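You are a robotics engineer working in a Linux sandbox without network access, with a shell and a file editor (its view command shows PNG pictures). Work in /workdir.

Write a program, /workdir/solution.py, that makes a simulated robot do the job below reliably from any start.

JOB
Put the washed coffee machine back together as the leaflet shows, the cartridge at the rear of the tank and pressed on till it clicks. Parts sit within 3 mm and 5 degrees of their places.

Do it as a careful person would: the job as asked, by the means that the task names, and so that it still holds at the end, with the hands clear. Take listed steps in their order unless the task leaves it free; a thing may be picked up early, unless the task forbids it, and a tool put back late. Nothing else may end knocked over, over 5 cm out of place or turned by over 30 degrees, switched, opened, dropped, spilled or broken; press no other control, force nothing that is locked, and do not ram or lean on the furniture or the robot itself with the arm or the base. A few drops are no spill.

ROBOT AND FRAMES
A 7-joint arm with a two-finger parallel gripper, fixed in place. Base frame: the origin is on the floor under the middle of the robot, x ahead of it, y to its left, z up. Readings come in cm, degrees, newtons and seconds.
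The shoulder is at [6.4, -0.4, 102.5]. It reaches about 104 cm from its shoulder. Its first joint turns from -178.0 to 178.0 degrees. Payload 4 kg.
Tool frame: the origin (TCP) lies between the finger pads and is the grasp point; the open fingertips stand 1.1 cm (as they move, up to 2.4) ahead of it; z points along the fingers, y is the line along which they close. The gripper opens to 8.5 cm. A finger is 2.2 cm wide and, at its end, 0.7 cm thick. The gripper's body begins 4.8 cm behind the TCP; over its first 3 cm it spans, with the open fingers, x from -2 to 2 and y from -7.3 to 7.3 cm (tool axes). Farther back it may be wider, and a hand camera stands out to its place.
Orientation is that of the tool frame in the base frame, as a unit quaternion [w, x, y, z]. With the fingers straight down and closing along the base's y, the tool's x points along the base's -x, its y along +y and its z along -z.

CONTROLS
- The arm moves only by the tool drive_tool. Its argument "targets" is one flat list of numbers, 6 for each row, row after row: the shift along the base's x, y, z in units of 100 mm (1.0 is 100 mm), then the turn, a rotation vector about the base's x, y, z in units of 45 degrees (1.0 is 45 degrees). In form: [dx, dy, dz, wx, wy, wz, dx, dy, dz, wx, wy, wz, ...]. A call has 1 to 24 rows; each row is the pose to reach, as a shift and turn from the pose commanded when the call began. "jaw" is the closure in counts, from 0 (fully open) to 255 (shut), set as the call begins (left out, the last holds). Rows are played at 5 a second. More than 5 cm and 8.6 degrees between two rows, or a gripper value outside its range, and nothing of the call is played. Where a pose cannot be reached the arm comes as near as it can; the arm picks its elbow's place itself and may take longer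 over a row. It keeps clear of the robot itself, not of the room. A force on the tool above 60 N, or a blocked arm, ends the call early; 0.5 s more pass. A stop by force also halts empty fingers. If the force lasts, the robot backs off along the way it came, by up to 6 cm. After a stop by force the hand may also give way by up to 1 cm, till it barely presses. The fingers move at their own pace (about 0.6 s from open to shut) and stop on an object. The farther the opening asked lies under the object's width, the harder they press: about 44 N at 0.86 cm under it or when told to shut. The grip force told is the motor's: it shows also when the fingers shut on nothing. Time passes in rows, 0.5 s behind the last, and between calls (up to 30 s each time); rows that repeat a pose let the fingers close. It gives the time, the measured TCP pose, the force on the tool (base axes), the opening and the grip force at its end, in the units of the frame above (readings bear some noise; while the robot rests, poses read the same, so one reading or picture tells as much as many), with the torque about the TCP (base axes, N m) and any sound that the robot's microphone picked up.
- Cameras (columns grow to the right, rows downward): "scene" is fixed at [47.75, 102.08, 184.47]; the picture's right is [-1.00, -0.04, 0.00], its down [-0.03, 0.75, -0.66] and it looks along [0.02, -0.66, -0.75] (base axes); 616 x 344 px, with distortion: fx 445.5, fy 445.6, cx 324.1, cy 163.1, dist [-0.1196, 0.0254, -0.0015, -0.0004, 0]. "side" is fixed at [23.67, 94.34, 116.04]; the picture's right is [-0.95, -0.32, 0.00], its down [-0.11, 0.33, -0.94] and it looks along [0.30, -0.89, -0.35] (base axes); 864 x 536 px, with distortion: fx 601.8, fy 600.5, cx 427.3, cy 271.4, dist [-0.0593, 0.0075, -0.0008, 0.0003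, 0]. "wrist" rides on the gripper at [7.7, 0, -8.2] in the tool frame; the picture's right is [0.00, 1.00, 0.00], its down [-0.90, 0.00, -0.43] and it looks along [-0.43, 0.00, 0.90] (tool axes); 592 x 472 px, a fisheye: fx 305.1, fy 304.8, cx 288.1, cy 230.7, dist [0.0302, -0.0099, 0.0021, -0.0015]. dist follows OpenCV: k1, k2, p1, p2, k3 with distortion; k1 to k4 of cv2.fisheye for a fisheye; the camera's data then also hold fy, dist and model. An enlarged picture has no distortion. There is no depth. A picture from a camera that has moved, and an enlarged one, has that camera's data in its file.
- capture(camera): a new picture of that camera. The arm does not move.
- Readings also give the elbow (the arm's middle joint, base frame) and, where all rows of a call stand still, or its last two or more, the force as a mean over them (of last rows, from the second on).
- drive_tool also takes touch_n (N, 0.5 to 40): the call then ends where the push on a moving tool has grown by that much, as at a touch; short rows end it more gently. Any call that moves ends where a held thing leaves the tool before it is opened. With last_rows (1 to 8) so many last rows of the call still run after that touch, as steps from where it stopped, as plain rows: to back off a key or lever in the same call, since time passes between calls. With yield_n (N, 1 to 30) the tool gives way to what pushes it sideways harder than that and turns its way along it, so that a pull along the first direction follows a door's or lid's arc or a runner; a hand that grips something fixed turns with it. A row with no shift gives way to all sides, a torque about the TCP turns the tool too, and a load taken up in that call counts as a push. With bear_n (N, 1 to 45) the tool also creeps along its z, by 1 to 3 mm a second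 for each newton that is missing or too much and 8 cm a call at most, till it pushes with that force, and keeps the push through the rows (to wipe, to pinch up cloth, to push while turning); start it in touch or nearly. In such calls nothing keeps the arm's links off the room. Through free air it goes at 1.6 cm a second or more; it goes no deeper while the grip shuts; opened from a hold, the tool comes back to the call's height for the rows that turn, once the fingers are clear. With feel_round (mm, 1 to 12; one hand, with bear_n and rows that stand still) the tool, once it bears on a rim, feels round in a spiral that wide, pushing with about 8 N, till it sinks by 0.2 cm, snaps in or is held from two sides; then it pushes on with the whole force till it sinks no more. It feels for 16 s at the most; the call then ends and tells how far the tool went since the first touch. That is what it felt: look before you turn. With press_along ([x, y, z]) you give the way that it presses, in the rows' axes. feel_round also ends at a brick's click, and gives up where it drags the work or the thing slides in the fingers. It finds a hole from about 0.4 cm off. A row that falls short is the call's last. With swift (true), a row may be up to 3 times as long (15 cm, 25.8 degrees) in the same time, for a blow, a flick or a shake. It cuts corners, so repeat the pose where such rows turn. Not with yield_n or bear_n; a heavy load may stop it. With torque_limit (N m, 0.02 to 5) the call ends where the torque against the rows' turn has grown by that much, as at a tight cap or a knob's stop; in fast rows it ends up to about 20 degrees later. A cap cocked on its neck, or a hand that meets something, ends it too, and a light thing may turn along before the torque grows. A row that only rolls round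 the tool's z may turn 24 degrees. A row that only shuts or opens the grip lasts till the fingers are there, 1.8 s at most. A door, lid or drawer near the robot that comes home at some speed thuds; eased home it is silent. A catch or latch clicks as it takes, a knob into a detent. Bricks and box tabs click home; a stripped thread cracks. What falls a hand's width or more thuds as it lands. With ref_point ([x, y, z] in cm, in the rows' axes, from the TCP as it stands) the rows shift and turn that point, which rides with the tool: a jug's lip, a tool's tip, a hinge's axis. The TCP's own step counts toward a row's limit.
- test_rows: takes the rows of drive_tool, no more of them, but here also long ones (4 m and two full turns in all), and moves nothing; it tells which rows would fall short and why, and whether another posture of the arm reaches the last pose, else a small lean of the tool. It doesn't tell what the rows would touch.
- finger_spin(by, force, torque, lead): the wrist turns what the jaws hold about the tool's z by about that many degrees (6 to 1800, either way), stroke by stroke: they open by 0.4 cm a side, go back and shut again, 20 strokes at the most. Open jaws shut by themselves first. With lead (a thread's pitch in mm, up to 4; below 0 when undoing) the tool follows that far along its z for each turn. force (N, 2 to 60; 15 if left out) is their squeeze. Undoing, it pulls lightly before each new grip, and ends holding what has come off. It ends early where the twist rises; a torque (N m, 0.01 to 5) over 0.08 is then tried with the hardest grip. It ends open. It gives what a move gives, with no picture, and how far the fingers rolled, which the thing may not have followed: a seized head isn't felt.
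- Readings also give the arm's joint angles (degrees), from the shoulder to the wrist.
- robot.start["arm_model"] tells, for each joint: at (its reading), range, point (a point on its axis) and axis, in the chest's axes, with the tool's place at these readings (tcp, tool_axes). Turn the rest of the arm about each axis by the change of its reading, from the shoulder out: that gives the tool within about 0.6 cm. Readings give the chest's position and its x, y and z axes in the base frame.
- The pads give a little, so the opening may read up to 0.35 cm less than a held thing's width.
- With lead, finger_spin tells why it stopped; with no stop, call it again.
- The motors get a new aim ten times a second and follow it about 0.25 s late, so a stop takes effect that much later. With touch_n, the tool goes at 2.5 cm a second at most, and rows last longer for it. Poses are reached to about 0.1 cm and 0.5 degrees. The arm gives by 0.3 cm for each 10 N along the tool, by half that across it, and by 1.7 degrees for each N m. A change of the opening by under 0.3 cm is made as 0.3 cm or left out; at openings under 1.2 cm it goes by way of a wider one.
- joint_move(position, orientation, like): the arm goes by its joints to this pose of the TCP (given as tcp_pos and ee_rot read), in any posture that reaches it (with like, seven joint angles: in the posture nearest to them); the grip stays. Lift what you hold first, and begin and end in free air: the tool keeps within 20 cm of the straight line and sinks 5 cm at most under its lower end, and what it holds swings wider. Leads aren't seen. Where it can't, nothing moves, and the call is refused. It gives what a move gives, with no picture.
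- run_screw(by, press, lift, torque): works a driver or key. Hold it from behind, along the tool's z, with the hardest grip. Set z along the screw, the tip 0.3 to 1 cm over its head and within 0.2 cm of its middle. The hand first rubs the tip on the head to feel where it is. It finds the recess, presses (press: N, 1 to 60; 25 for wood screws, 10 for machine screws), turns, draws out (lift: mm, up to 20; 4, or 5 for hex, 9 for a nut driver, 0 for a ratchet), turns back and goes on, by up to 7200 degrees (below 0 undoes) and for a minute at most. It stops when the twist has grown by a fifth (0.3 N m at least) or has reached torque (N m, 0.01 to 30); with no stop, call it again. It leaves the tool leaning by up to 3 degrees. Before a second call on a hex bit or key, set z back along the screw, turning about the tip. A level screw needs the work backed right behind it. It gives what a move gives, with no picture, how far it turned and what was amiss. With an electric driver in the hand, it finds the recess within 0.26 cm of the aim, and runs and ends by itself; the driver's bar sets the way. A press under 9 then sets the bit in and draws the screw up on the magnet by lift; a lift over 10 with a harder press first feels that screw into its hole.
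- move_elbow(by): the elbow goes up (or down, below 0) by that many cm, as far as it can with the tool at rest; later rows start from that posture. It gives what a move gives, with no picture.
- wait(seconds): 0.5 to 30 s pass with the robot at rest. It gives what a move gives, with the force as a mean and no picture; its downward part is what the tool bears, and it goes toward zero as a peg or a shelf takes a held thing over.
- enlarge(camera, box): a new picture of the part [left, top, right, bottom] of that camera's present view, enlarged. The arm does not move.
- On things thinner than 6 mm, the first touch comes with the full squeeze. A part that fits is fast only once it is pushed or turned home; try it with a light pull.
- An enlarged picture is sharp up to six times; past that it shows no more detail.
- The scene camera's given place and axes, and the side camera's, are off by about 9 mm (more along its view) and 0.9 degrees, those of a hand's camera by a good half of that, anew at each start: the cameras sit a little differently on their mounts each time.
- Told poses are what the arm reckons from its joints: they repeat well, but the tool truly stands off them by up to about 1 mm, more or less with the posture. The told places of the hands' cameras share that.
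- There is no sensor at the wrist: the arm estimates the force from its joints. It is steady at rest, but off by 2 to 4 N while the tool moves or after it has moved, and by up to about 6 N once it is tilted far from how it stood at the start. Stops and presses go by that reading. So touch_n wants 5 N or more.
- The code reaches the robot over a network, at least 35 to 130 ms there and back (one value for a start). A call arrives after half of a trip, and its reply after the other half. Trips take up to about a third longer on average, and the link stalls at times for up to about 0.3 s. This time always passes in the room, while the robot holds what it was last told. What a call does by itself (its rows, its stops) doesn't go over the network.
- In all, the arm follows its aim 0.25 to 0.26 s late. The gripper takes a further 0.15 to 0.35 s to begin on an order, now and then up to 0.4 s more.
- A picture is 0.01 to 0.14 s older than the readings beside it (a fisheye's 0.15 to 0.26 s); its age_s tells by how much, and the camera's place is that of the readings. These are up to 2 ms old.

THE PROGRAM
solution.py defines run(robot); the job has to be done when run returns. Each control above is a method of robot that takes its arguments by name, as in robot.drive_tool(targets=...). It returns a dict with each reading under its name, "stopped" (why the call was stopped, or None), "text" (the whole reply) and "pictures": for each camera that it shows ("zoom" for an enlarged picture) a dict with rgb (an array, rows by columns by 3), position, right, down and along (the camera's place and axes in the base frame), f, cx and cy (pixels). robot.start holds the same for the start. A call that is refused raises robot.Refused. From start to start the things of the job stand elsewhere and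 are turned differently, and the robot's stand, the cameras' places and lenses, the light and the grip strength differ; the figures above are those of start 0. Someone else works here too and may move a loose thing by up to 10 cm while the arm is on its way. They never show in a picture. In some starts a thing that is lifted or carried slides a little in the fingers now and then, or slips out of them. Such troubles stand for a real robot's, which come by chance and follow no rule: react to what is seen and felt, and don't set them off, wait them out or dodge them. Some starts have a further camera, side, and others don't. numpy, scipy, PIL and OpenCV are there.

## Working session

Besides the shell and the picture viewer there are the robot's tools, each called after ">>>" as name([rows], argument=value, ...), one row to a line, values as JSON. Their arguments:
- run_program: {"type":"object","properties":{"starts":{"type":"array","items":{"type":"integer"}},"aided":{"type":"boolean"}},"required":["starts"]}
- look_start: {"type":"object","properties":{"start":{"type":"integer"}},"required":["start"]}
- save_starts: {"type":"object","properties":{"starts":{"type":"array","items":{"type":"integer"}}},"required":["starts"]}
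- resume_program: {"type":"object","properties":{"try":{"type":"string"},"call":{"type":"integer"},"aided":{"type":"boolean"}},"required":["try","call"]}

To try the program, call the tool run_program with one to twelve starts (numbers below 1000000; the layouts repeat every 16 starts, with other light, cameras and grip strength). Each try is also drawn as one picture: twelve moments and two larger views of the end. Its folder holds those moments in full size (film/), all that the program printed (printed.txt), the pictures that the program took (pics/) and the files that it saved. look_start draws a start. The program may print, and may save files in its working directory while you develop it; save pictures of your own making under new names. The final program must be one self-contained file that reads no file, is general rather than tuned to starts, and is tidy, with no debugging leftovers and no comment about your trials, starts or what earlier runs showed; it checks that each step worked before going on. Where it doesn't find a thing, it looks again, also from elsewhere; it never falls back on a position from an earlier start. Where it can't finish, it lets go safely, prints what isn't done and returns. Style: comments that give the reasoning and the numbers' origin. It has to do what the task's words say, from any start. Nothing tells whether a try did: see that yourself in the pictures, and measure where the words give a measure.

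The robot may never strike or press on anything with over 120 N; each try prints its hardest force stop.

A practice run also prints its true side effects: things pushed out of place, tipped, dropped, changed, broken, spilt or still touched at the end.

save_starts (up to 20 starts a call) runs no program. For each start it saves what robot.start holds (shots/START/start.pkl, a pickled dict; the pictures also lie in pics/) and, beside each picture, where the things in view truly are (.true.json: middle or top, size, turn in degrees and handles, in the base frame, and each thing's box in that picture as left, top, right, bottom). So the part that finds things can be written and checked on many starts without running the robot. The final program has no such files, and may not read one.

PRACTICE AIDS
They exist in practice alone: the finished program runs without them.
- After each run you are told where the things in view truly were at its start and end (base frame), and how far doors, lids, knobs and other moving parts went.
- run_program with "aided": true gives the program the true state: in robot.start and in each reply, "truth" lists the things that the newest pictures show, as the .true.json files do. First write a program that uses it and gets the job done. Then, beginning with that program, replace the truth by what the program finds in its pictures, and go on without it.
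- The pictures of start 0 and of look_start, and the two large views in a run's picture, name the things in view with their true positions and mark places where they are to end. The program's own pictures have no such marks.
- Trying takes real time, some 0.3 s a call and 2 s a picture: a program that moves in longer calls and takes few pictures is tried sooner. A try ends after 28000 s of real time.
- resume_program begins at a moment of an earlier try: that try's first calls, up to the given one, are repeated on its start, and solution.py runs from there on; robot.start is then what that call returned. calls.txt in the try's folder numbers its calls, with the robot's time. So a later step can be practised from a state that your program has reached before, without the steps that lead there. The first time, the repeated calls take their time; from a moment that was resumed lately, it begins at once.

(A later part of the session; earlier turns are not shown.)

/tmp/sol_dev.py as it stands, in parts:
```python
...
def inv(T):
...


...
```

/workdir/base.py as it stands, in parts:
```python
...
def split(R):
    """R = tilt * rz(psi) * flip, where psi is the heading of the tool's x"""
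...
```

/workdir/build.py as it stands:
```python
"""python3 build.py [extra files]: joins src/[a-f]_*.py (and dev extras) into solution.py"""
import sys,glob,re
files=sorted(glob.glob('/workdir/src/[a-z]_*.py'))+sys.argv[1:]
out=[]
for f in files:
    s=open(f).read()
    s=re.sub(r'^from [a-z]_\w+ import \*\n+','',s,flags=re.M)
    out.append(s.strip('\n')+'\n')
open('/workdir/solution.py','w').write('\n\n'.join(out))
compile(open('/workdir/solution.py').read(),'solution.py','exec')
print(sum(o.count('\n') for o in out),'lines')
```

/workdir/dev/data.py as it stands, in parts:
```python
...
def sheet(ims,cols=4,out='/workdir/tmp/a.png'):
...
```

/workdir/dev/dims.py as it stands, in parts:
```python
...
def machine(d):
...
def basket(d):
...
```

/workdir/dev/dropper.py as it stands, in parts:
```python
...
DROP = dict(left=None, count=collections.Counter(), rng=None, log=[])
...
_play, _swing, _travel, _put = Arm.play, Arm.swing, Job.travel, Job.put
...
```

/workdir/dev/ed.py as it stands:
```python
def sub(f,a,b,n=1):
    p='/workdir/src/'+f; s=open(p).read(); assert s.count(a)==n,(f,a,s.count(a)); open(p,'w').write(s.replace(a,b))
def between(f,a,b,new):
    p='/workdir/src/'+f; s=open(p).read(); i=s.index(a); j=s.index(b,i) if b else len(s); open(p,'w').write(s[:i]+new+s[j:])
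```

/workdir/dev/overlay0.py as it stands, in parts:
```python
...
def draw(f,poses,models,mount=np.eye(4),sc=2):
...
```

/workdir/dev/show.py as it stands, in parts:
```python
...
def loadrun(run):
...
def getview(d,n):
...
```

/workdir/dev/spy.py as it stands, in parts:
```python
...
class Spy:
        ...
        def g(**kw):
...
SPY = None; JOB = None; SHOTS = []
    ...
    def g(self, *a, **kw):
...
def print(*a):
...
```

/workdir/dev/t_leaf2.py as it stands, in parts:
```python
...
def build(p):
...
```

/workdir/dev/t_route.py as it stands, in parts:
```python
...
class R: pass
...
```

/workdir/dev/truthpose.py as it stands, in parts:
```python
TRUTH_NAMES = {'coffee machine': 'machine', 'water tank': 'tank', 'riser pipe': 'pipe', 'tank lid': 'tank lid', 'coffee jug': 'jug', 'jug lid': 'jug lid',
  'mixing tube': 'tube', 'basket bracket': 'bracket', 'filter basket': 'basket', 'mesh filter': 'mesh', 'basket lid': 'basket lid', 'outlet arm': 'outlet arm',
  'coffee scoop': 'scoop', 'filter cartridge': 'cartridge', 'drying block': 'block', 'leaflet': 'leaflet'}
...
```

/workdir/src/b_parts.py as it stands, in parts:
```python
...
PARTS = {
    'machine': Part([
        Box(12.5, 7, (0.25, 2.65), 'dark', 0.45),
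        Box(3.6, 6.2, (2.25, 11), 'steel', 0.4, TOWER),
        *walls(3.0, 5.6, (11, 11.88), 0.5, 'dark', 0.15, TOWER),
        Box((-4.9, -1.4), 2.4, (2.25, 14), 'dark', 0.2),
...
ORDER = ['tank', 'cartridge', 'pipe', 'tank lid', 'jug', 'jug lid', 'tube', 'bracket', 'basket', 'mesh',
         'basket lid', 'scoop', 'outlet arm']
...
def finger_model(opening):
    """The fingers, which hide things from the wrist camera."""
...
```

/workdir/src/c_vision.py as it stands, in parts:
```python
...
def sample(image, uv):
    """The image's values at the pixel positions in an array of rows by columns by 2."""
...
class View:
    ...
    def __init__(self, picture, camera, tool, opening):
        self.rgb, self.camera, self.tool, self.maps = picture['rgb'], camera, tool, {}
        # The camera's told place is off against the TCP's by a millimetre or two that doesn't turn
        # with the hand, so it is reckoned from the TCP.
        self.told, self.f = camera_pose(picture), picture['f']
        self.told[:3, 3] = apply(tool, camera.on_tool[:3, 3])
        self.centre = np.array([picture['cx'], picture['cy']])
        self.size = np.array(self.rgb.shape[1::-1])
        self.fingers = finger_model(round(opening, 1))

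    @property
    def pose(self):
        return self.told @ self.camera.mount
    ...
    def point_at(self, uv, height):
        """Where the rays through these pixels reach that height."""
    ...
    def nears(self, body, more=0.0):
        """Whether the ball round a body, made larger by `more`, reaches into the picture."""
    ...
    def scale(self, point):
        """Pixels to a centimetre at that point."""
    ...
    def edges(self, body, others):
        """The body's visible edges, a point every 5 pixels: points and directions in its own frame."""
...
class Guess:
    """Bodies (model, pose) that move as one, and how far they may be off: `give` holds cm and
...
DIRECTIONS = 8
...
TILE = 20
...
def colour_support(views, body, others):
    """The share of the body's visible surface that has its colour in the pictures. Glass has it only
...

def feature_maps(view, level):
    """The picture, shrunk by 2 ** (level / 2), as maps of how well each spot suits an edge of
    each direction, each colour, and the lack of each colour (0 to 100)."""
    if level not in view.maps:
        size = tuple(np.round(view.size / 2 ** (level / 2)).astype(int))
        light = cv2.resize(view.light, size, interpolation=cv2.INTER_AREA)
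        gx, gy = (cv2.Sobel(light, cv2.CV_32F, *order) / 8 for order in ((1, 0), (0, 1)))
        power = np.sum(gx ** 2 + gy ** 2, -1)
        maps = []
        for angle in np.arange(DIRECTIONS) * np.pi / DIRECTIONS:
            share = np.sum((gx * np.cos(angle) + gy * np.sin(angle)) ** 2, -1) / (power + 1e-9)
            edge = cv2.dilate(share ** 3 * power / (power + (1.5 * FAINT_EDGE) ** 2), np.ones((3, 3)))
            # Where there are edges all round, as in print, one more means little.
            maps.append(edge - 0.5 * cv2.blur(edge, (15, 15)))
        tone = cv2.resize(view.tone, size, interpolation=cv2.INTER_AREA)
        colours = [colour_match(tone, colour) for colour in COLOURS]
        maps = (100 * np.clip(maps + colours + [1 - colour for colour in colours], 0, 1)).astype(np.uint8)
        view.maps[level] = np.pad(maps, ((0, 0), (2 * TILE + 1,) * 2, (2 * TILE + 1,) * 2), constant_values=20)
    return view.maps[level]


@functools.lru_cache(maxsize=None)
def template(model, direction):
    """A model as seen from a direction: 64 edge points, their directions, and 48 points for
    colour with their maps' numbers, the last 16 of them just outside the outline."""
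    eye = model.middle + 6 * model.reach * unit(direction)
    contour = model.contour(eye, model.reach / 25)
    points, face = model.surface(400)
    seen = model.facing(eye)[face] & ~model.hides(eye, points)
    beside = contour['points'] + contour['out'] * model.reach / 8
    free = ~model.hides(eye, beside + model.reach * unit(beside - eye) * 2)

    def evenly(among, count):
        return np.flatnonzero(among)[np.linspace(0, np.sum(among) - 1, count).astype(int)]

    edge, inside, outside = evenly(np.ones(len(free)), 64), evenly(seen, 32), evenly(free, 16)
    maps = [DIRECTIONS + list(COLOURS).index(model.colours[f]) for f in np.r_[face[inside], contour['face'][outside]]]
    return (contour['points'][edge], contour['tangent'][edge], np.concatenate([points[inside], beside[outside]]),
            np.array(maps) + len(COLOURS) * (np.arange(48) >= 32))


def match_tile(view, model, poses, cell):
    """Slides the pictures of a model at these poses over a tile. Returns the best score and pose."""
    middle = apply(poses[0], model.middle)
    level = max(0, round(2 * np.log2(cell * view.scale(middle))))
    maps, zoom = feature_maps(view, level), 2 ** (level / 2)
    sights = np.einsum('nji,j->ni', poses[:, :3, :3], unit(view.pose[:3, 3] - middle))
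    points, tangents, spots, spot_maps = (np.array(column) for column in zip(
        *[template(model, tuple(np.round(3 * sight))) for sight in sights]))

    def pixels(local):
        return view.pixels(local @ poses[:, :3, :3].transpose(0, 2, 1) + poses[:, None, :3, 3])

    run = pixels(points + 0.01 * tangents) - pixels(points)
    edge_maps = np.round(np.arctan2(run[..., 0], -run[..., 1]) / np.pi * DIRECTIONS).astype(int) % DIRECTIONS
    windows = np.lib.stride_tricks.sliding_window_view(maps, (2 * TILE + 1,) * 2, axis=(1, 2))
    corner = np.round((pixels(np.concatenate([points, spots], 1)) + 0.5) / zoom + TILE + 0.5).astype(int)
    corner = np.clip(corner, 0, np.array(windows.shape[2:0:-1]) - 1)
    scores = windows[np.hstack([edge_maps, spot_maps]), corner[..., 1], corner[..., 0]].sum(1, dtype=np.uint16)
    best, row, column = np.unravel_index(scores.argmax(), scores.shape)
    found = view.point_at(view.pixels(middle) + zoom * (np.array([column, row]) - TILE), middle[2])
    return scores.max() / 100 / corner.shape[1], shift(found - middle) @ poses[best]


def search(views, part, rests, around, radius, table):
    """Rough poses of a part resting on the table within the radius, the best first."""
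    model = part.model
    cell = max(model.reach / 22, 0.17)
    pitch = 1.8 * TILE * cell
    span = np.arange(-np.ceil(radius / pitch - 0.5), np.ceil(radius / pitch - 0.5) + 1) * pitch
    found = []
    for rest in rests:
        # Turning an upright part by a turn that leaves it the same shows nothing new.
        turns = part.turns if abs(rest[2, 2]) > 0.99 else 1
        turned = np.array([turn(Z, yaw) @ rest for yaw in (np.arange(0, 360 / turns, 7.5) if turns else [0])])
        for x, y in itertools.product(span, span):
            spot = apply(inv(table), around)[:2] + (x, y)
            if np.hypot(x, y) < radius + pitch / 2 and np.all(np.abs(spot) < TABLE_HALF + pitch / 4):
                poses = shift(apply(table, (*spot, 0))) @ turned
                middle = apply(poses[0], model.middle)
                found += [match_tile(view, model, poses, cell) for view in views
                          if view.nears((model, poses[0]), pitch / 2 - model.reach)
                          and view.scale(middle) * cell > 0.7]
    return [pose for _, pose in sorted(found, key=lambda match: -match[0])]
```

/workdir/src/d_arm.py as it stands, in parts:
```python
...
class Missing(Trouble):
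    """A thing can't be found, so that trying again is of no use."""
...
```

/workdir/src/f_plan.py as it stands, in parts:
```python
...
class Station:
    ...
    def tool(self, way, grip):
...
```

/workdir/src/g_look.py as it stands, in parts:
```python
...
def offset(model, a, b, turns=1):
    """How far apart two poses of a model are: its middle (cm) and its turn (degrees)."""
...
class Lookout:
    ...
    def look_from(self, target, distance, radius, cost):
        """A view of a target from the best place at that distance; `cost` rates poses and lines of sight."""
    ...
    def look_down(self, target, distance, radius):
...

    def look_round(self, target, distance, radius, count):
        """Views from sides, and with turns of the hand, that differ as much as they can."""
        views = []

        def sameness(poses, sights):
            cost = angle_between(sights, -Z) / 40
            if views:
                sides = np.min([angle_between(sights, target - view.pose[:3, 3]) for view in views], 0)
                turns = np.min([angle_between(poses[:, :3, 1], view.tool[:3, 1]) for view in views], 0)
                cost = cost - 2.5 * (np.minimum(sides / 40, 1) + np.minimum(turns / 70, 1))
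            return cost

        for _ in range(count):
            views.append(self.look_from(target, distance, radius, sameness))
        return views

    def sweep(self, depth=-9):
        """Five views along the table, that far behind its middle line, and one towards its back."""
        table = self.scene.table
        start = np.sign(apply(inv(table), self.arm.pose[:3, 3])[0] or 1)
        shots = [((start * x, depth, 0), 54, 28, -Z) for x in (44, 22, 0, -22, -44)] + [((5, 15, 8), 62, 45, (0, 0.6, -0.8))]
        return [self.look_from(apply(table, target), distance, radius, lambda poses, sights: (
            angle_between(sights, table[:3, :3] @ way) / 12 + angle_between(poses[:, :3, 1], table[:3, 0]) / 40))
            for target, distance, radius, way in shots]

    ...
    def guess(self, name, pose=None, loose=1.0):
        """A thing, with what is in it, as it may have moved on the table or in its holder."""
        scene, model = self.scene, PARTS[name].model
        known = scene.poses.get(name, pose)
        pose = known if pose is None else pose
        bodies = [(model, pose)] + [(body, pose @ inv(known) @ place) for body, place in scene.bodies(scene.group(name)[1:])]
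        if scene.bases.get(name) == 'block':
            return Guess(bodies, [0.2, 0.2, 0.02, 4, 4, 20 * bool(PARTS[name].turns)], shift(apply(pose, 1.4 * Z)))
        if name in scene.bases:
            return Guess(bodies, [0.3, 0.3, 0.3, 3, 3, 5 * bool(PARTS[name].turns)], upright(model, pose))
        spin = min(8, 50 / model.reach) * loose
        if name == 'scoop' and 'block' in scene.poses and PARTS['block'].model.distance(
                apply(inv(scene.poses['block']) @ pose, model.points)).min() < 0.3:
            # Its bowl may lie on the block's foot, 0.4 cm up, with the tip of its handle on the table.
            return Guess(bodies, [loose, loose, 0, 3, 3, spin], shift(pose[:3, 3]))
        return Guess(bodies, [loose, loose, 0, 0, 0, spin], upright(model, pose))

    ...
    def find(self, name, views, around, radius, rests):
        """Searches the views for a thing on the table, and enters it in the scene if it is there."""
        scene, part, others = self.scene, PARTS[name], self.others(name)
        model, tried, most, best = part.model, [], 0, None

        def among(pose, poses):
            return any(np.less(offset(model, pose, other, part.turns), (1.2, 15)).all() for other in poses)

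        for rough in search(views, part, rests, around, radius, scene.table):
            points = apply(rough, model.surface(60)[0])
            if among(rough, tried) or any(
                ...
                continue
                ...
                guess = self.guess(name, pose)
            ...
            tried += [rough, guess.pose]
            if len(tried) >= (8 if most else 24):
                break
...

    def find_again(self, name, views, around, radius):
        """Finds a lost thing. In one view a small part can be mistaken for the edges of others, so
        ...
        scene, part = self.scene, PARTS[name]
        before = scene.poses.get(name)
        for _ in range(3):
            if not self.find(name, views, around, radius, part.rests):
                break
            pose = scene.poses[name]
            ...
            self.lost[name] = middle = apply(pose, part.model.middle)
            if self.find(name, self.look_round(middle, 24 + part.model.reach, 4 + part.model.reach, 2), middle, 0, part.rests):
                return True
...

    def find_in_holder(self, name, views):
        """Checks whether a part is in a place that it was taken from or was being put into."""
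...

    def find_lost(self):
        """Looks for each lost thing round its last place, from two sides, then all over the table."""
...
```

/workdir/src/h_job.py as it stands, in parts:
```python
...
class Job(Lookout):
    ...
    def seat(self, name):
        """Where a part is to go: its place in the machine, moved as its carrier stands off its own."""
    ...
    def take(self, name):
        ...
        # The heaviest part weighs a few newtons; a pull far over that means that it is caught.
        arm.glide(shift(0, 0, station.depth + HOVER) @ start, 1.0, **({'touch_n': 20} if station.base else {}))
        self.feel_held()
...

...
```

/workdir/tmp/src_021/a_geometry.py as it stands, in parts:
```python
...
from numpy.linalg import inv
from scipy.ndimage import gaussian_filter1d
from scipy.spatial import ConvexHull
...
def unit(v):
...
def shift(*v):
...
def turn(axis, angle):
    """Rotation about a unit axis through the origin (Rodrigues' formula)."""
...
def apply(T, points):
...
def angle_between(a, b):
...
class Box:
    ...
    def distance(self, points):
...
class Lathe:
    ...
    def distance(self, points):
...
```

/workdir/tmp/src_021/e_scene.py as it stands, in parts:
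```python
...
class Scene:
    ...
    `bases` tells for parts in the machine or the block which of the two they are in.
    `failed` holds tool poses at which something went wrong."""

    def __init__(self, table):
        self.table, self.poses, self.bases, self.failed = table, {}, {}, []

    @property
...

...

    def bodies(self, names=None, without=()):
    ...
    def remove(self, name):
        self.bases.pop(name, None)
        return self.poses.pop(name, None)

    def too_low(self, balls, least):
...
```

```bash
cd /workdir/dev; python3 - <<'E'
from ed import *
between('c_vision.py','def match_tile(','def search(','''def tile_scores(view, model, poses, cell, tile):
    """Slides the pictures of a model at these poses, which share their middle, by up to `tile` steps
    of about a cell each way. Returns the scores by pose, row and column, and the step in pixels."""
    middle = apply(poses[0], model.middle)
    level = max(0, round(2 * np.log2(cell * view.scale(middle))))
    maps, zoom = feature_maps(view, level), 2 ** (level / 2)
    sights = np.einsum('nji,j->ni', poses[:, :3, :3], unit(view.pose[:3, 3] - middle))
    points, tangents, spots, spot_maps = (np.array(column) for column in zip(
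        *[template(model, tuple(sight)) for sight in np.round(3 * sights)]))

    def pixels(local):
        return view.pixels(local @ poses[:, :3, :3].transpose(0, 2, 1) + poses[:, None, :3, 3])

    run = pixels(points + 0.01 * tangents) - pixels(points)
    edge_maps = np.round(np.arctan2(run[..., 0], -run[..., 1]) / np.pi * DIRECTIONS).astype(int) % DIRECTIONS
    windows = np.lib.stride_tricks.sliding_window_view(maps, (2 * tile + 1,) * 2, axis=(1, 2))
    corner = np.round((pixels(np.concatenate([points, spots], 1)) + 0.5) / zoom + 2 * TILE - tile + 0.5).astype(int)
    corner = np.clip(corner, 0, np.array(windows.shape[2:0:-1]) - 1)
    return windows[np.hstack([edge_maps, spot_maps]), corner[..., 1], corner[..., 0]].sum(1, dtype=np.uint16), zoom


def match_tile(view, model, poses, cell):
    """The best score and pose of a model that is slid over a level tile."""
    middle = apply(poses[0], model.middle)
    scores, zoom = tile_scores(view, model, poses, cell, TILE)
    best, row, column = np.unravel_index(scores.argmax(), scores.shape)
    found = view.point_at(view.pixels(middle) + zoom * (np.array([column, row]) - TILE), middle[2])
    return int(scores.max()), shift(found - middle) @ poses[best]


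''')
s=open('/workdir/src/c_vision.py').read()
s+='''

@functools.lru_cache(maxsize=None)
def all_turns(part):
    """A part, with its middle on the origin, turned every way in steps of about 15 degrees."""
    slants = np.degrees(np.arccos(np.linspace(1, -1, 190)))
    return np.array([turn(Z, 137.5 * k) @ turn(Y, slant) @ turn(Z, spin) @ shift(-part.model.middle)
                     for k, slant in enumerate(slants) for spin in (np.arange(0, 360 / part.turns, 15) if part.turns else [0])])


def search_anyhow(views, part, around, radius, others, height):
    """Rough poses of a part that lies on or in other things, within the radius; the best first.
    Neither its height nor its tilt is known, so space is searched cube by cube in all views together."""
    model, turned, found = part.model, all_turns(part), []
    cell, points = model.reach / 14, model.surface(40)[0]
    cube = cell * (np.indices((15, 15, 15)).reshape(3, -1).T - 7)
    count = int(np.ceil(radius / (15 * cell) - 0.5))

    def gaps(spots):
        return np.min([body.distance(apply(inv(place), spots)) for body, place in others], 0)

    for centre in around + 15 * cell * (np.indices((2 * count + 1,) * 3).reshape(3, -1).T - count):
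        seeing = [view for view in views if view.nears((model, shift(centre - model.middle)), -model.reach / 2)]
        if len(seeing) < 2 or gaps(centre[None])[0] > 2 * model.reach:
            continue
        spots = centre + cube
        spots = spots[(spots[:, 2] > height + 0.3) & (np.abs(gaps(spots) - model.reach / 2) < model.reach / 2 + 1)]
        for poses in np.array_split(shift(centre) @ turned, len(turned) // 190) if len(spots) else []:
            total = 0
            for view in seeing:
                scores, zoom = tile_scores(view, model, poses, cell, 12)
                column, row = np.clip(np.round((view.pixels(spots) - view.pixels(centre)) / zoom).astype(int) + 12, 0, 24).T
                total = total + scores[:, row, column] / np.float32(len(seeing))
            found += [(total[k].max(), shift(spots[total[k].argmax()] - centre) @ poses[k])
                      for k in np.argsort(-total.max(1))[:12]]
    for _, pose in sorted(found, key=lambda match: -match[0]):
        surface = apply(pose, points)
        if surface[:, 2].min() > height - 3 * cell and abs(gaps(surface).min()) < 3 * cell:
            yield pose
'''
open('/workdir/src/c_vision.py','w').write(s)
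sub('e_scene.py','''    `failed` holds tool poses at which something went wrong."""

    def __init__(self, table):
        self.table, self.poses, self.bases, self.failed = table, {}, {}, []
''','''    `perched` names parts that lie anyhow on other things, and `failed` holds tool poses at which
    something went wrong."""

    def __init__(self, table):
        self.table, self.poses, self.bases, self.perched, self.failed = table, {}, {}, set(), []
''')
sub('e_scene.py','''        self.bases.pop(name, None)
''','''        self.bases.pop(name, None)
        self.perched.discard(name)
''')
sub('g_look.py','''        spin = min(8, 50 / model.reach) * loose
''','''        spin = min(8, 50 / model.reach) * loose
        if name in scene.perched:
            return Guess(bodies, [0.6 * loose] * 3 + [spin] * 3, pose @ shift(model.middle))
''')
sub('g_look.py','''        """Searches the views for a thing on the table, and enters it in the scene if it is there."""
        scene, part, others = self.scene, PARTS[name], self.others(name)
        model, tried, most, best = part.model, [], 0, None
''','''        """Searches the views for a thing, and enters it in the scene if it is there. It is taken to be
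        on the table in one of these rests or, if none are given, to lie anyhow on other things."""
        scene, part, others = self.scene, PARTS[name], self.others(name)
        model, tried, most, best = part.model, [], 0, None
        scene.perched = scene.perched - {name} if rests else scene.perched | {name}
''')
sub('g_look.py','''        for rough in search(views, part, rests, around, radius, scene.table):
''','''        for rough in (search(views, part, rests, around, radius, scene.table) if rests
                      else search_anyhow(views, part, around, radius, others, scene.height)):
''')
sub('g_look.py','if len(tried) >= (8 if most else 24):','if len(tried) >= (8 if most else 24) * (1 if rests else 3):')
sub('g_look.py','def find_again(self, name, views, around, radius):','def find_again(self, name, views, around, radius, rests):')
sub('g_look.py','if not self.find(name, views, around, radius, part.rests):','if not self.find(name, views, around, radius, rests):')
sub('g_look.py','2), middle, 0, part.rests):','2), middle, 0, rests):')
between('g_look.py','    def find_lost(self):',None,'''    def look_for(self, name, around):
        """Looks for a thing on the table round its last place, from above and from two sides; then on
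        top of what stands there; then all over the table and the machine. Tells whether it is found."""
        scene, part, reach = self.scene, PARTS[name], PARTS[name].model.reach

        def on_things(place):
            middle = place + 10 * Z
            return name in ORDER and self.find_again(name, self.look_round(middle, 38, 19, 3), middle, 15, [])

        def on_table(depth):
            return self.find_again(name, self.sweep(depth), scene.table[:3, 3], 70, part.rests)

        views = [self.look_down(around, 38 + reach, 16 + reach)]
        if self.find_in_holder(name, views) or self.find_again(name, views, around, 14, part.rests):
            return True
        views = self.look_round(around, 44, 24, 2)
        return (self.find_in_holder(name, views) or self.find_again(name, views, around, 20, part.rests) or on_things(around)
                or on_table(-14) or on_things(scene.poses.get('machine', scene.table)[:3, 3]) or on_table(6))

    def find_lost(self):
        scene = self.scene
        while self.lost:
            name, around = next(iter(self.lost.items()))
            if name in scene.bases:
                around, base = scene.poses[name][:3, 3], scene.bases[name]
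                self.holders[name][base] = inv(scene.poses[base]) @ scene.remove(name)
            self.mirages[name] = []
            if not self.look_for(name, np.r_[around[:2], scene.height]):
                del self.lost[name]
                scene.remove(name)
                if name != 'leaflet':
                    raise Missing(f'the {name} is nowhere to be seen')
''')
E
cat > t_any.py <<'E'
"""t_any.py RUN PART n1 n2 n3 : free search in these views"""
from t_route import *
import g_look
run,name=sys.argv[1],sys.argv[2]; ns=list(map(int,sys.argv[3:])); d=loadrun(run)
vs=[getview(d,n) for n in ns]; st=vs[-1][1]
r=R(); r.start=d['start']; job=Job(r); job.scene.poses={k:p for k,p in st['poses'].items() if k!=name}; job.scene.bases={k:v for k,v in st['bases'].items() if k!=name}; job.scene.table[:]=st['table']; job.lost={name:0}
views=[v[0] for v in vs]; t=[t for t in d['shots'][-1]['things'].values() if TRUTH_NAMES.get(t['name'])==name][0] if not os.environ.get('NOW') else [t for t in st['things'].values() if TRUTH_NAMES.get(t['name'])==name][0]
print('true',t['centre'],t.get('tilt'),t['yaw']); m=PARTS[name].model
_fit=fit
def fit2(views,gs,others,*a,**k):
    b=gs[0].pose; _fit(views,gs,others,*a,**k); g=gs[0]
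    if os.environ.get('V') or g.support>.5: print(f'  rough {np.linalg.norm(apply(b,m.middle)-t["centre"]):5.1f} tilt {angle_between(b[:3,2],Z):4.0f} -> {np.linalg.norm(apply(g.pose,m.middle)-t["centre"]):5.1f} tilt {angle_between(g.pose[:3,2],Z):4.0f} sup {g.support:.2f} n {g.count} col {colour_support(views,g.bodies[0],others):.2f}')
g_look.fit=fit2
around=np.r_[st['lost'][name][:2],job.scene.height+10]; t0=time.time()
ok=job.find(name,views,around,15,[]); print(ok,time.time()-t0, apply(job.scene.poses[name],m.middle)-t['centre'] if ok else '')
sheet([draw(v,[b for b in job.scene.bodies([name] if ok else [])],job.others(name),size=450) for v in views],len(views))
E
grep -n "view" ../runs/021_start1002/log.txt | awk -F'[][ ]+' '$2>=243 && $2<=256' | head; grep -n " view" ../runs/021_start1001/log.txt | tail -22 | cut -c1-40 | tr '\n' ' '; python3 t_any.py 021_start1002 pipe 248 251 254
```

```text
904:[ 248  530.3] view 248
943:[ 251  532.5] view 251
947:[ 254  537.9] view 254
1236:[ 347  664.9]   view 347 1262:[ 353  675.1]  view 353 1279:[ 357  682.9]   view 357 1284:[ 358  682.9]   view 358 1290:[ 360  689.1]  view 360 1296:[ 362  692.2]  view 362 1304:[ 366  699.5]  view 366 1330:[ 380  719.2] view 380 1381:[ 383  721.7] view 383 1385:[ 386  725.2] view 386 1436:[ 389  730.6] view 389 1440:[ 392  733.5] view 392 1444:[ 395  736.7] view 395 1448:[ 398  739.5] view 398 1452:[ 401  742.6] view 401 1456:[ 404  746.6] view 404 1481:[ 407  754.2] view 407 1485:[ 410  758.0] view 410 1489:[ 413  760.3] view 413 1493:[ 416  763.1] view 416 1497:[ 419  766.1] view 419 1501:[ 422  769.5] view 422 true [61.2, 2.2, 91.0] 157 159.0
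  rough  23.3 tilt   67 ->  23.7 tilt   73 sup 0.52 n 88 col 0.56
  rough  10.7 tilt   83 ->  11.0 tilt   74 sup 0.54 n 299 col 0.80
  rough  11.0 tilt   74 ->  11.2 tilt   69 sup 0.62 n 294 col 0.84
  rough  11.2 tilt   69 ->  11.2 tilt   69 sup 0.62 n 293 col 0.84
True 6.566317319869995 [7.74 7.56 2.94]
```

View /workdir/tmp/a.png

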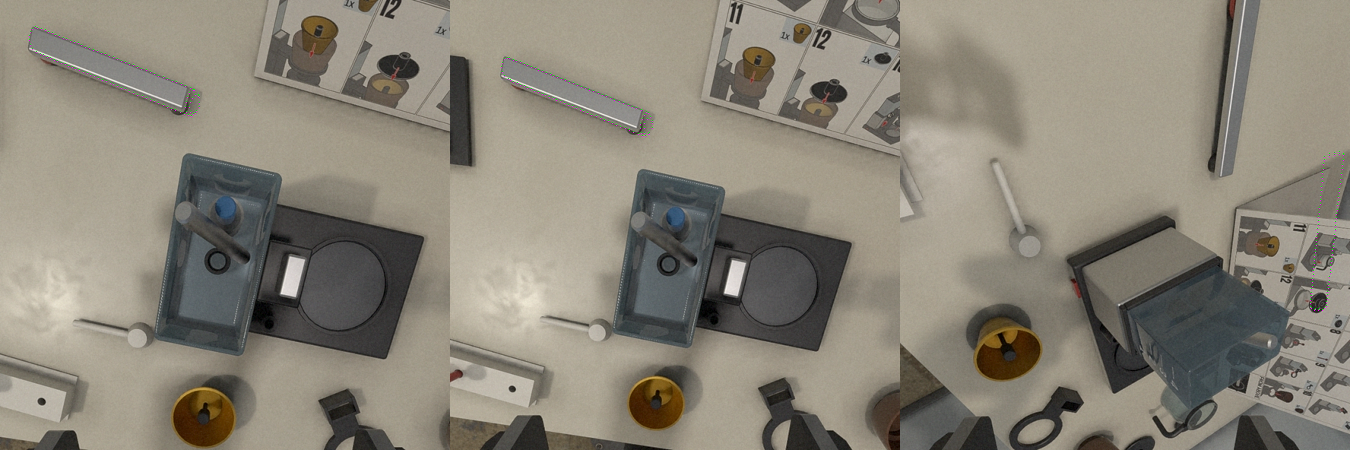

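```bash
cd /workdir/dev; python3 - <<'E'
from ed import *
sub('c_vision.py','''        self.fingers = finger_model(round(opening, 1))
''','''        self.fingers = finger_model(round(opening, 1))
        # Bodies whose edges a search is to pass over.
        self.known = []
''')
sub('c_vision.py','''def feature_maps(view, level):''','''def edge_directions(run):
    """The numbers of the maps for edges that run along these steps in a picture."""
    return np.round(np.arctan2(run[..., 0], -run[..., 1]) / np.pi * DIRECTIONS).astype(int) % DIRECTIONS


def known_edges(view, size):
    """For each direction, where in the picture, shrunk to that size, the known bodies have an edge."""
    known = np.zeros((DIRECTIONS, *size[::-1]), bool)
    for body in filter(view.nears, view.known):
        edge = view.edges(body, view.known)
        uv, ahead = (view.pixels(apply(body[1], edge['points'] + step * edge['tangent'])) for step in (0, 0.01))
        column, row = (uv * size / view.size).astype(int).T
        known[edge_directions(ahead - uv), row, column] = True
    return maximum_filter(known, (3, 5, 5), mode=('wrap', 'constant', 'constant'))


def feature_maps(view, level):''')
sub('c_vision.py','''        tone = cv2.resize(view.tone, size, interpolation=cv2.INTER_AREA)
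''','''        maps = list(np.where(known_edges(view, size), np.minimum(maps, 0.15), maps))
        tone = cv2.resize(view.tone, size, interpolation=cv2.INTER_AREA)
''')
sub('c_vision.py','''    run = pixels(points + 0.01 * tangents) - pixels(points)
    edge_maps = np.round(np.arctan2(run[..., 0], -run[..., 1]) / np.pi * DIRECTIONS).astype(int) % DIRECTIONS
''','''    edge_maps = edge_directions(pixels(points + 0.01 * tangents) - pixels(points))
''')
sub('a_geometry.py','import gaussian_filter1d','import gaussian_filter1d, maximum_filter')
sub('g_look.py','''        before = scene.poses.get(name)
''','''        before = scene.poses.get(name)
        for view in views:
            view.known, view.maps = self.others(name), {}
''')
between('g_look.py','    def look_round(','    def sweep(','''    def look_round(self, target, distance, radius, count, earlier=(), apart=40):
        """The earlier views and so many more, from sides that far apart (degrees) and with the hand turned differently."""
        views = list(earlier)

        def sameness(poses, sights):
            cost = angle_between(sights, -Z) / 40
            if views:
                sides = np.min([angle_between(sights, target - view.pose[:3, 3]) for view in views], 0)
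                turns = np.min([angle_between(poses[:, :3, 1], view.tool[:3, 1]) for view in views], 0)
                cost = cost - 2.5 * (np.minimum(sides / apart, 1) + np.minimum(turns / 70, 1))
            return cost

        for _ in range(count):
            views.append(self.look_from(target, distance, radius, sameness))
        return views

''')
sub('g_look.py','''        def on_things(place):
            middle = place + 10 * Z
            return name in ORDER and self.find_again(name, self.look_round(middle, 38, 19, 3), middle, 15, [])
''','''        def on_things(place, apart):
            middle = place + 12 * Z
            return name in ORDER and self.find_again(name, self.look_round(middle, 38, 17, 3, apart=apart), middle, 15, [])
''')
sub('g_look.py','''        views = self.look_round(around, 44, 24, 2)
        return (self.find_in_holder(name, views) or self.find_again(name, views, around, 20, part.rests) or on_things(around)
                or on_table(-14) or on_things(scene.poses.get('machine', scene.table)[:3, 3]) or on_table(6))
''','''        views = self.look_round(around, 44, 26, 2, views)
        # Only steep views show the inside of the tank, only slanted ones what lies under the basket.
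        return (self.find_in_holder(name, views) or self.find_again(name, views, around, 24, part.rests)
                or on_things(around, 20) or on_table(-14)
                or on_things(scene.poses.get('machine', scene.table)[:3, 3], 45) or on_table(6))
''')
sub('g_look.py','''            if self.find(name, self.look_round(middle, 24 + part.model.reach, 4 + part.model.reach, 2), middle, 0, rests):
''','''            close = self.look_round(middle, 24 + part.model.reach, 4 + part.model.reach, 2, views[:1], 35 if rests else 18)[1:]
            if self.find(name, close, middle, 0, rests):
''')
sub('h_job.py',"**({'touch_n': 20} if station.base else {}))","**({'touch_n': 20} if station.base or perched else {}))")
sub('h_job.py','''        scene.remove(name)
        self.held, start = name, arm.pose
''','''        self.held, start, perched = name, arm.pose, name in scene.perched
        scene.remove(name)
''')
s=open('t_any.py').read().replace("around=np.r_","for v in views: v.known=job.others(name)\naround=np.r_").replace("job.scene.height+10","job.scene.height+12"); open('t_any.py','w').write(s)
E
python3 t_any.py 021_start1002 pipe 248 251 254; python3 t_any.py 021_start1001 tube 380 383 386
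```

```text
true [61.2, 2.2, 91.0] 157 159.0
  rough   7.4 tilt  171 ->   7.8 tilt  168 sup 0.55 n 113 col 0.38
  rough   4.1 tilt    9 ->   4.4 tilt   11 sup 0.51 n 144 col 0.27
  rough   4.8 tilt   12 ->   4.6 tilt   15 sup 0.50 n 139 col 0.38
  rough   4.6 tilt   15 ->   4.6 tilt   15 sup 0.51 n 136 col 0.39
  rough   9.5 tilt   38 ->   9.9 tilt   36 sup 0.50 n 194 col 0.91
  rough   9.9 tilt   36 ->   9.9 tilt   34 sup 0.51 n 186 col 0.90
  rough  10.6 tilt   83 ->  11.1 tilt   70 sup 0.59 n 296 col 0.83
  rough  11.1 tilt   70 ->  11.2 tilt   69 sup 0.61 n 295 col 0.84
True 7.467403411865234 [7.74 7.56 2.94]
true [58.3, 11.9, 99.6] 0 -146.0
  rough   0.3 tilt    0 ->   0.3 tilt    1 sup 0.88 n 241 col 0.85
  rough   2.3 tilt    8 ->   2.0 tilt    7 sup 0.50 n 243 col 0.65
  rough   2.0 tilt    7 ->   1.8 tilt    3 sup 0.51 n 227 col 0.72
  rough   2.4 tilt  180 ->   2.1 tilt  175 sup 0.61 n 127 col 0.84
  rough   2.1 tilt  175 ->   2.1 tilt  174 sup 0.62 n 127 col 0.86
  rough   2.2 tilt   12 ->   1.4 tilt    9 sup 0.52 n 277 col 0.76
  rough   1.4 tilt    9 ->   0.5 tilt   10 sup 0.57 n 286 col 0.81
  rough   0.5 tilt   10 ->   0.5 tilt   11 sup 0.58 n 287 col 0.78
  rough  11.1 tilt  169 ->  11.1 tilt  171 sup 0.54 n 18 col 0.00
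  rough   0.7 tilt  180 ->   1.3 tilt  176 sup 0.58 n 188 col 0.95
  rough   1.3 tilt  176 ->   1.6 tilt  171 sup 0.65 n 127 col 0.95
  rough   1.6 tilt  171 ->   1.6 tilt  170 sup 0.65 n 128 col 0.94
  rough   2.0 tilt   21 ->   1.9 tilt   22 sup 0.52 n 295 col 0.47
  rough   1.9 tilt   22 ->   1.5 tilt   20 sup 0.61 n 285 col 0.61
  rough   1.5 tilt   20 ->   1.4 tilt   18 sup 0.62 n 268 col 0.68
True 12.392568111419678 [ 0.11 -0.06 -0.24]
```

```bash
cd /workdir/dev; cat > t_any2.py <<'E'
import sys
src=open('t_any.py').read().split("around=np.r_")[0]; exec(src)
part=PARTS[name]; others=job.others(name); best=None
for az in range(0,360,20):
    p=shift(t['centre'])@turn(Z,az)@turn(Y,t['tilt'])@shift(-m.middle)
    g=Guess([(m,p)],[.2]*3+[4]*3,p@shift(m.middle)); _fit(views,[g],others,.6)
    if best is None or g.support>best.support: best=g
print('truth fit',best.support,best.count,colour_support(views,best.bodies[0],others),apply(best.pose,m.middle)-t['centre'])
cell=m.reach/14
for v in views:
    sc,z=tile_scores(v,m,best.pose[None],cell,3); print(sc[0,3,3],sc.max(),z)
    pts,face=m.surface(12); print(sample(v.tone,v.pixels(apply(best.pose,pts))[None])[0].T)
around=np.r_[st['lost'][name][:2],job.scene.height+12]
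for k,p in zip(range(400),search_anyhow(views,part,around,15,others,job.scene.height)):
    far,ang=offset(m,p,best.pose,part.turns); ang=min(ang,180-ang)
    if k<5 or (far<2.5 and ang<20): print(k,round(far,1),round(ang),[int(tile_scores(v,m,p[None],cell,1)[0].max()) for v in views])
E
python3 t_any2.py 021_start1002 pipe 248 251 254 | head -40
```

```text
true [61.2, 2.2, 91.0] 157 159.0
truth fit 0.7889924703291862 142 0.5027904421182219 [-0.11  0.05  0.05]
4891 5145 8.0
[[-0.58 -0.93 -0.87 -0.79 -0.89 -0.61 -1.61 -0.72 -0.96 -0.76 -1.3  -0.88]
 [-0.09 -0.03 -0.07 -0.01 -0.09 -0.04 -0.01 -0.04 -0.02 -0.02 -0.02 -0.01]
 [ 0.1   0.07  0.11  0.12  0.11  0.15  0.12  0.14  0.09  0.11  0.09  0.04]]
4776 4879 8.0
[[-0.6  -1.03 -0.87 -0.83 -0.96 -0.6  -1.53 -0.78 -0.93 -0.73 -1.17 -0.85]
 [-0.12 -0.03 -0.05 -0.03 -0.09 -0.08 -0.05 -0.05 -0.02 -0.03 -0.03 -0.03]
 [ 0.12  0.08  0.09  0.11  0.09  0.13  0.1   0.12  0.07  0.1   0.12  0.03]]
2776 3104 5.656854249492381
[[-0.64 -0.84 -0.57 -0.95 -0.8  -0.73 -0.98 -0.97 -0.9  -0.88 -0.92 -0.91]
 [-0.13 -0.18 -0.07 -0.18 -0.19 -0.16 -0.15 -0.19 -0.19 -0.13 -0.13 -0.18]
 [ 0.15  0.16  0.12  0.17  0.16  0.15  0.13  0.15  0.16  0.12  0.15  0.17]]
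0 9.4 26 [4598, 4442, 2897]
1 7.0 40 [6125, 6517, 2788]
2 7.2 33 [7292, 7066, 2864]
3 9.2 33 [7084, 7282, 2953]
4 11.2 34 [7251, 7073, 2776]
100 2.5 20 [4766, 4876, 3849]
205 0.7 6 [5027, 5226, 3703]
```

```bash
cd /workdir; cat > dev/dropnear.py <<'E'
# dev only: the drops come near the seat
def _cut(poses, arm):
    name = JOB.held; m = PARTS[name].model.middle; seat = apply(JOB.seat(name), m)
    d = np.array([np.linalg.norm((apply(p @ inv(JOB.grip), m) - seat)[:2]) for p in poses])
    return int(np.argmax(d < DROP['left'])) + 1 if d.min() < DROP['left'] else None
def put(self, name, to_seat):
    if DROP['rng'] is None:
        DROP['rng'] = np.random.default_rng(int(abs(SPY.start['pictures']['scene']['position'][0]) * 1000)); DROP['from'] = DROP['rng'].integers(0, 11)
    DROP['left'] = DROP['rng'].uniform(0.5, 8) if DROP['count'][name] < 1 and ORDER.index(name) >= DROP['from'] else None
    return _put(self, name, to_seat)
Job.put = put
E
cat > dvn <<'E'
#!/bin/sh
cd /workdir && python3 build.py dev/truthpose.py dev/spy.py dev/dropper.py dev/dropnear.py
E
chmod +x dvn; cat > dev/mem.sh <<'E'
#!/bin/sh
while true; do echo "$(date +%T) $(free -m | awk '/Mem/{print $3}') $(ps -eo rss,cmd --sort=-rss | grep -i python | grep -v grep | awk '{printf "%d ", $1/1024}')"; sleep 10; done > /workdir/tmp/mem.txt
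E
chmod +x dev/mem.sh
./dv; (python3 dev/mock.py 1003 | tail -3 & /usr/bin/time -v python3 dev/mock.py 6 2>&1 | grep -E "Maximum res|calls|again|Not done|Trace|Error"; wait)
```

```text
2490 lines
[453] 
[453] calls 453 time 719.3000000000003 cpu 46
1003 calls 332 pics 121 sim 719 real 44
```

```bash
cd /workdir; ./dvn; (setsid dev/mem.sh >/dev/null 2>&1 &)
```

```text
2539 lines
```

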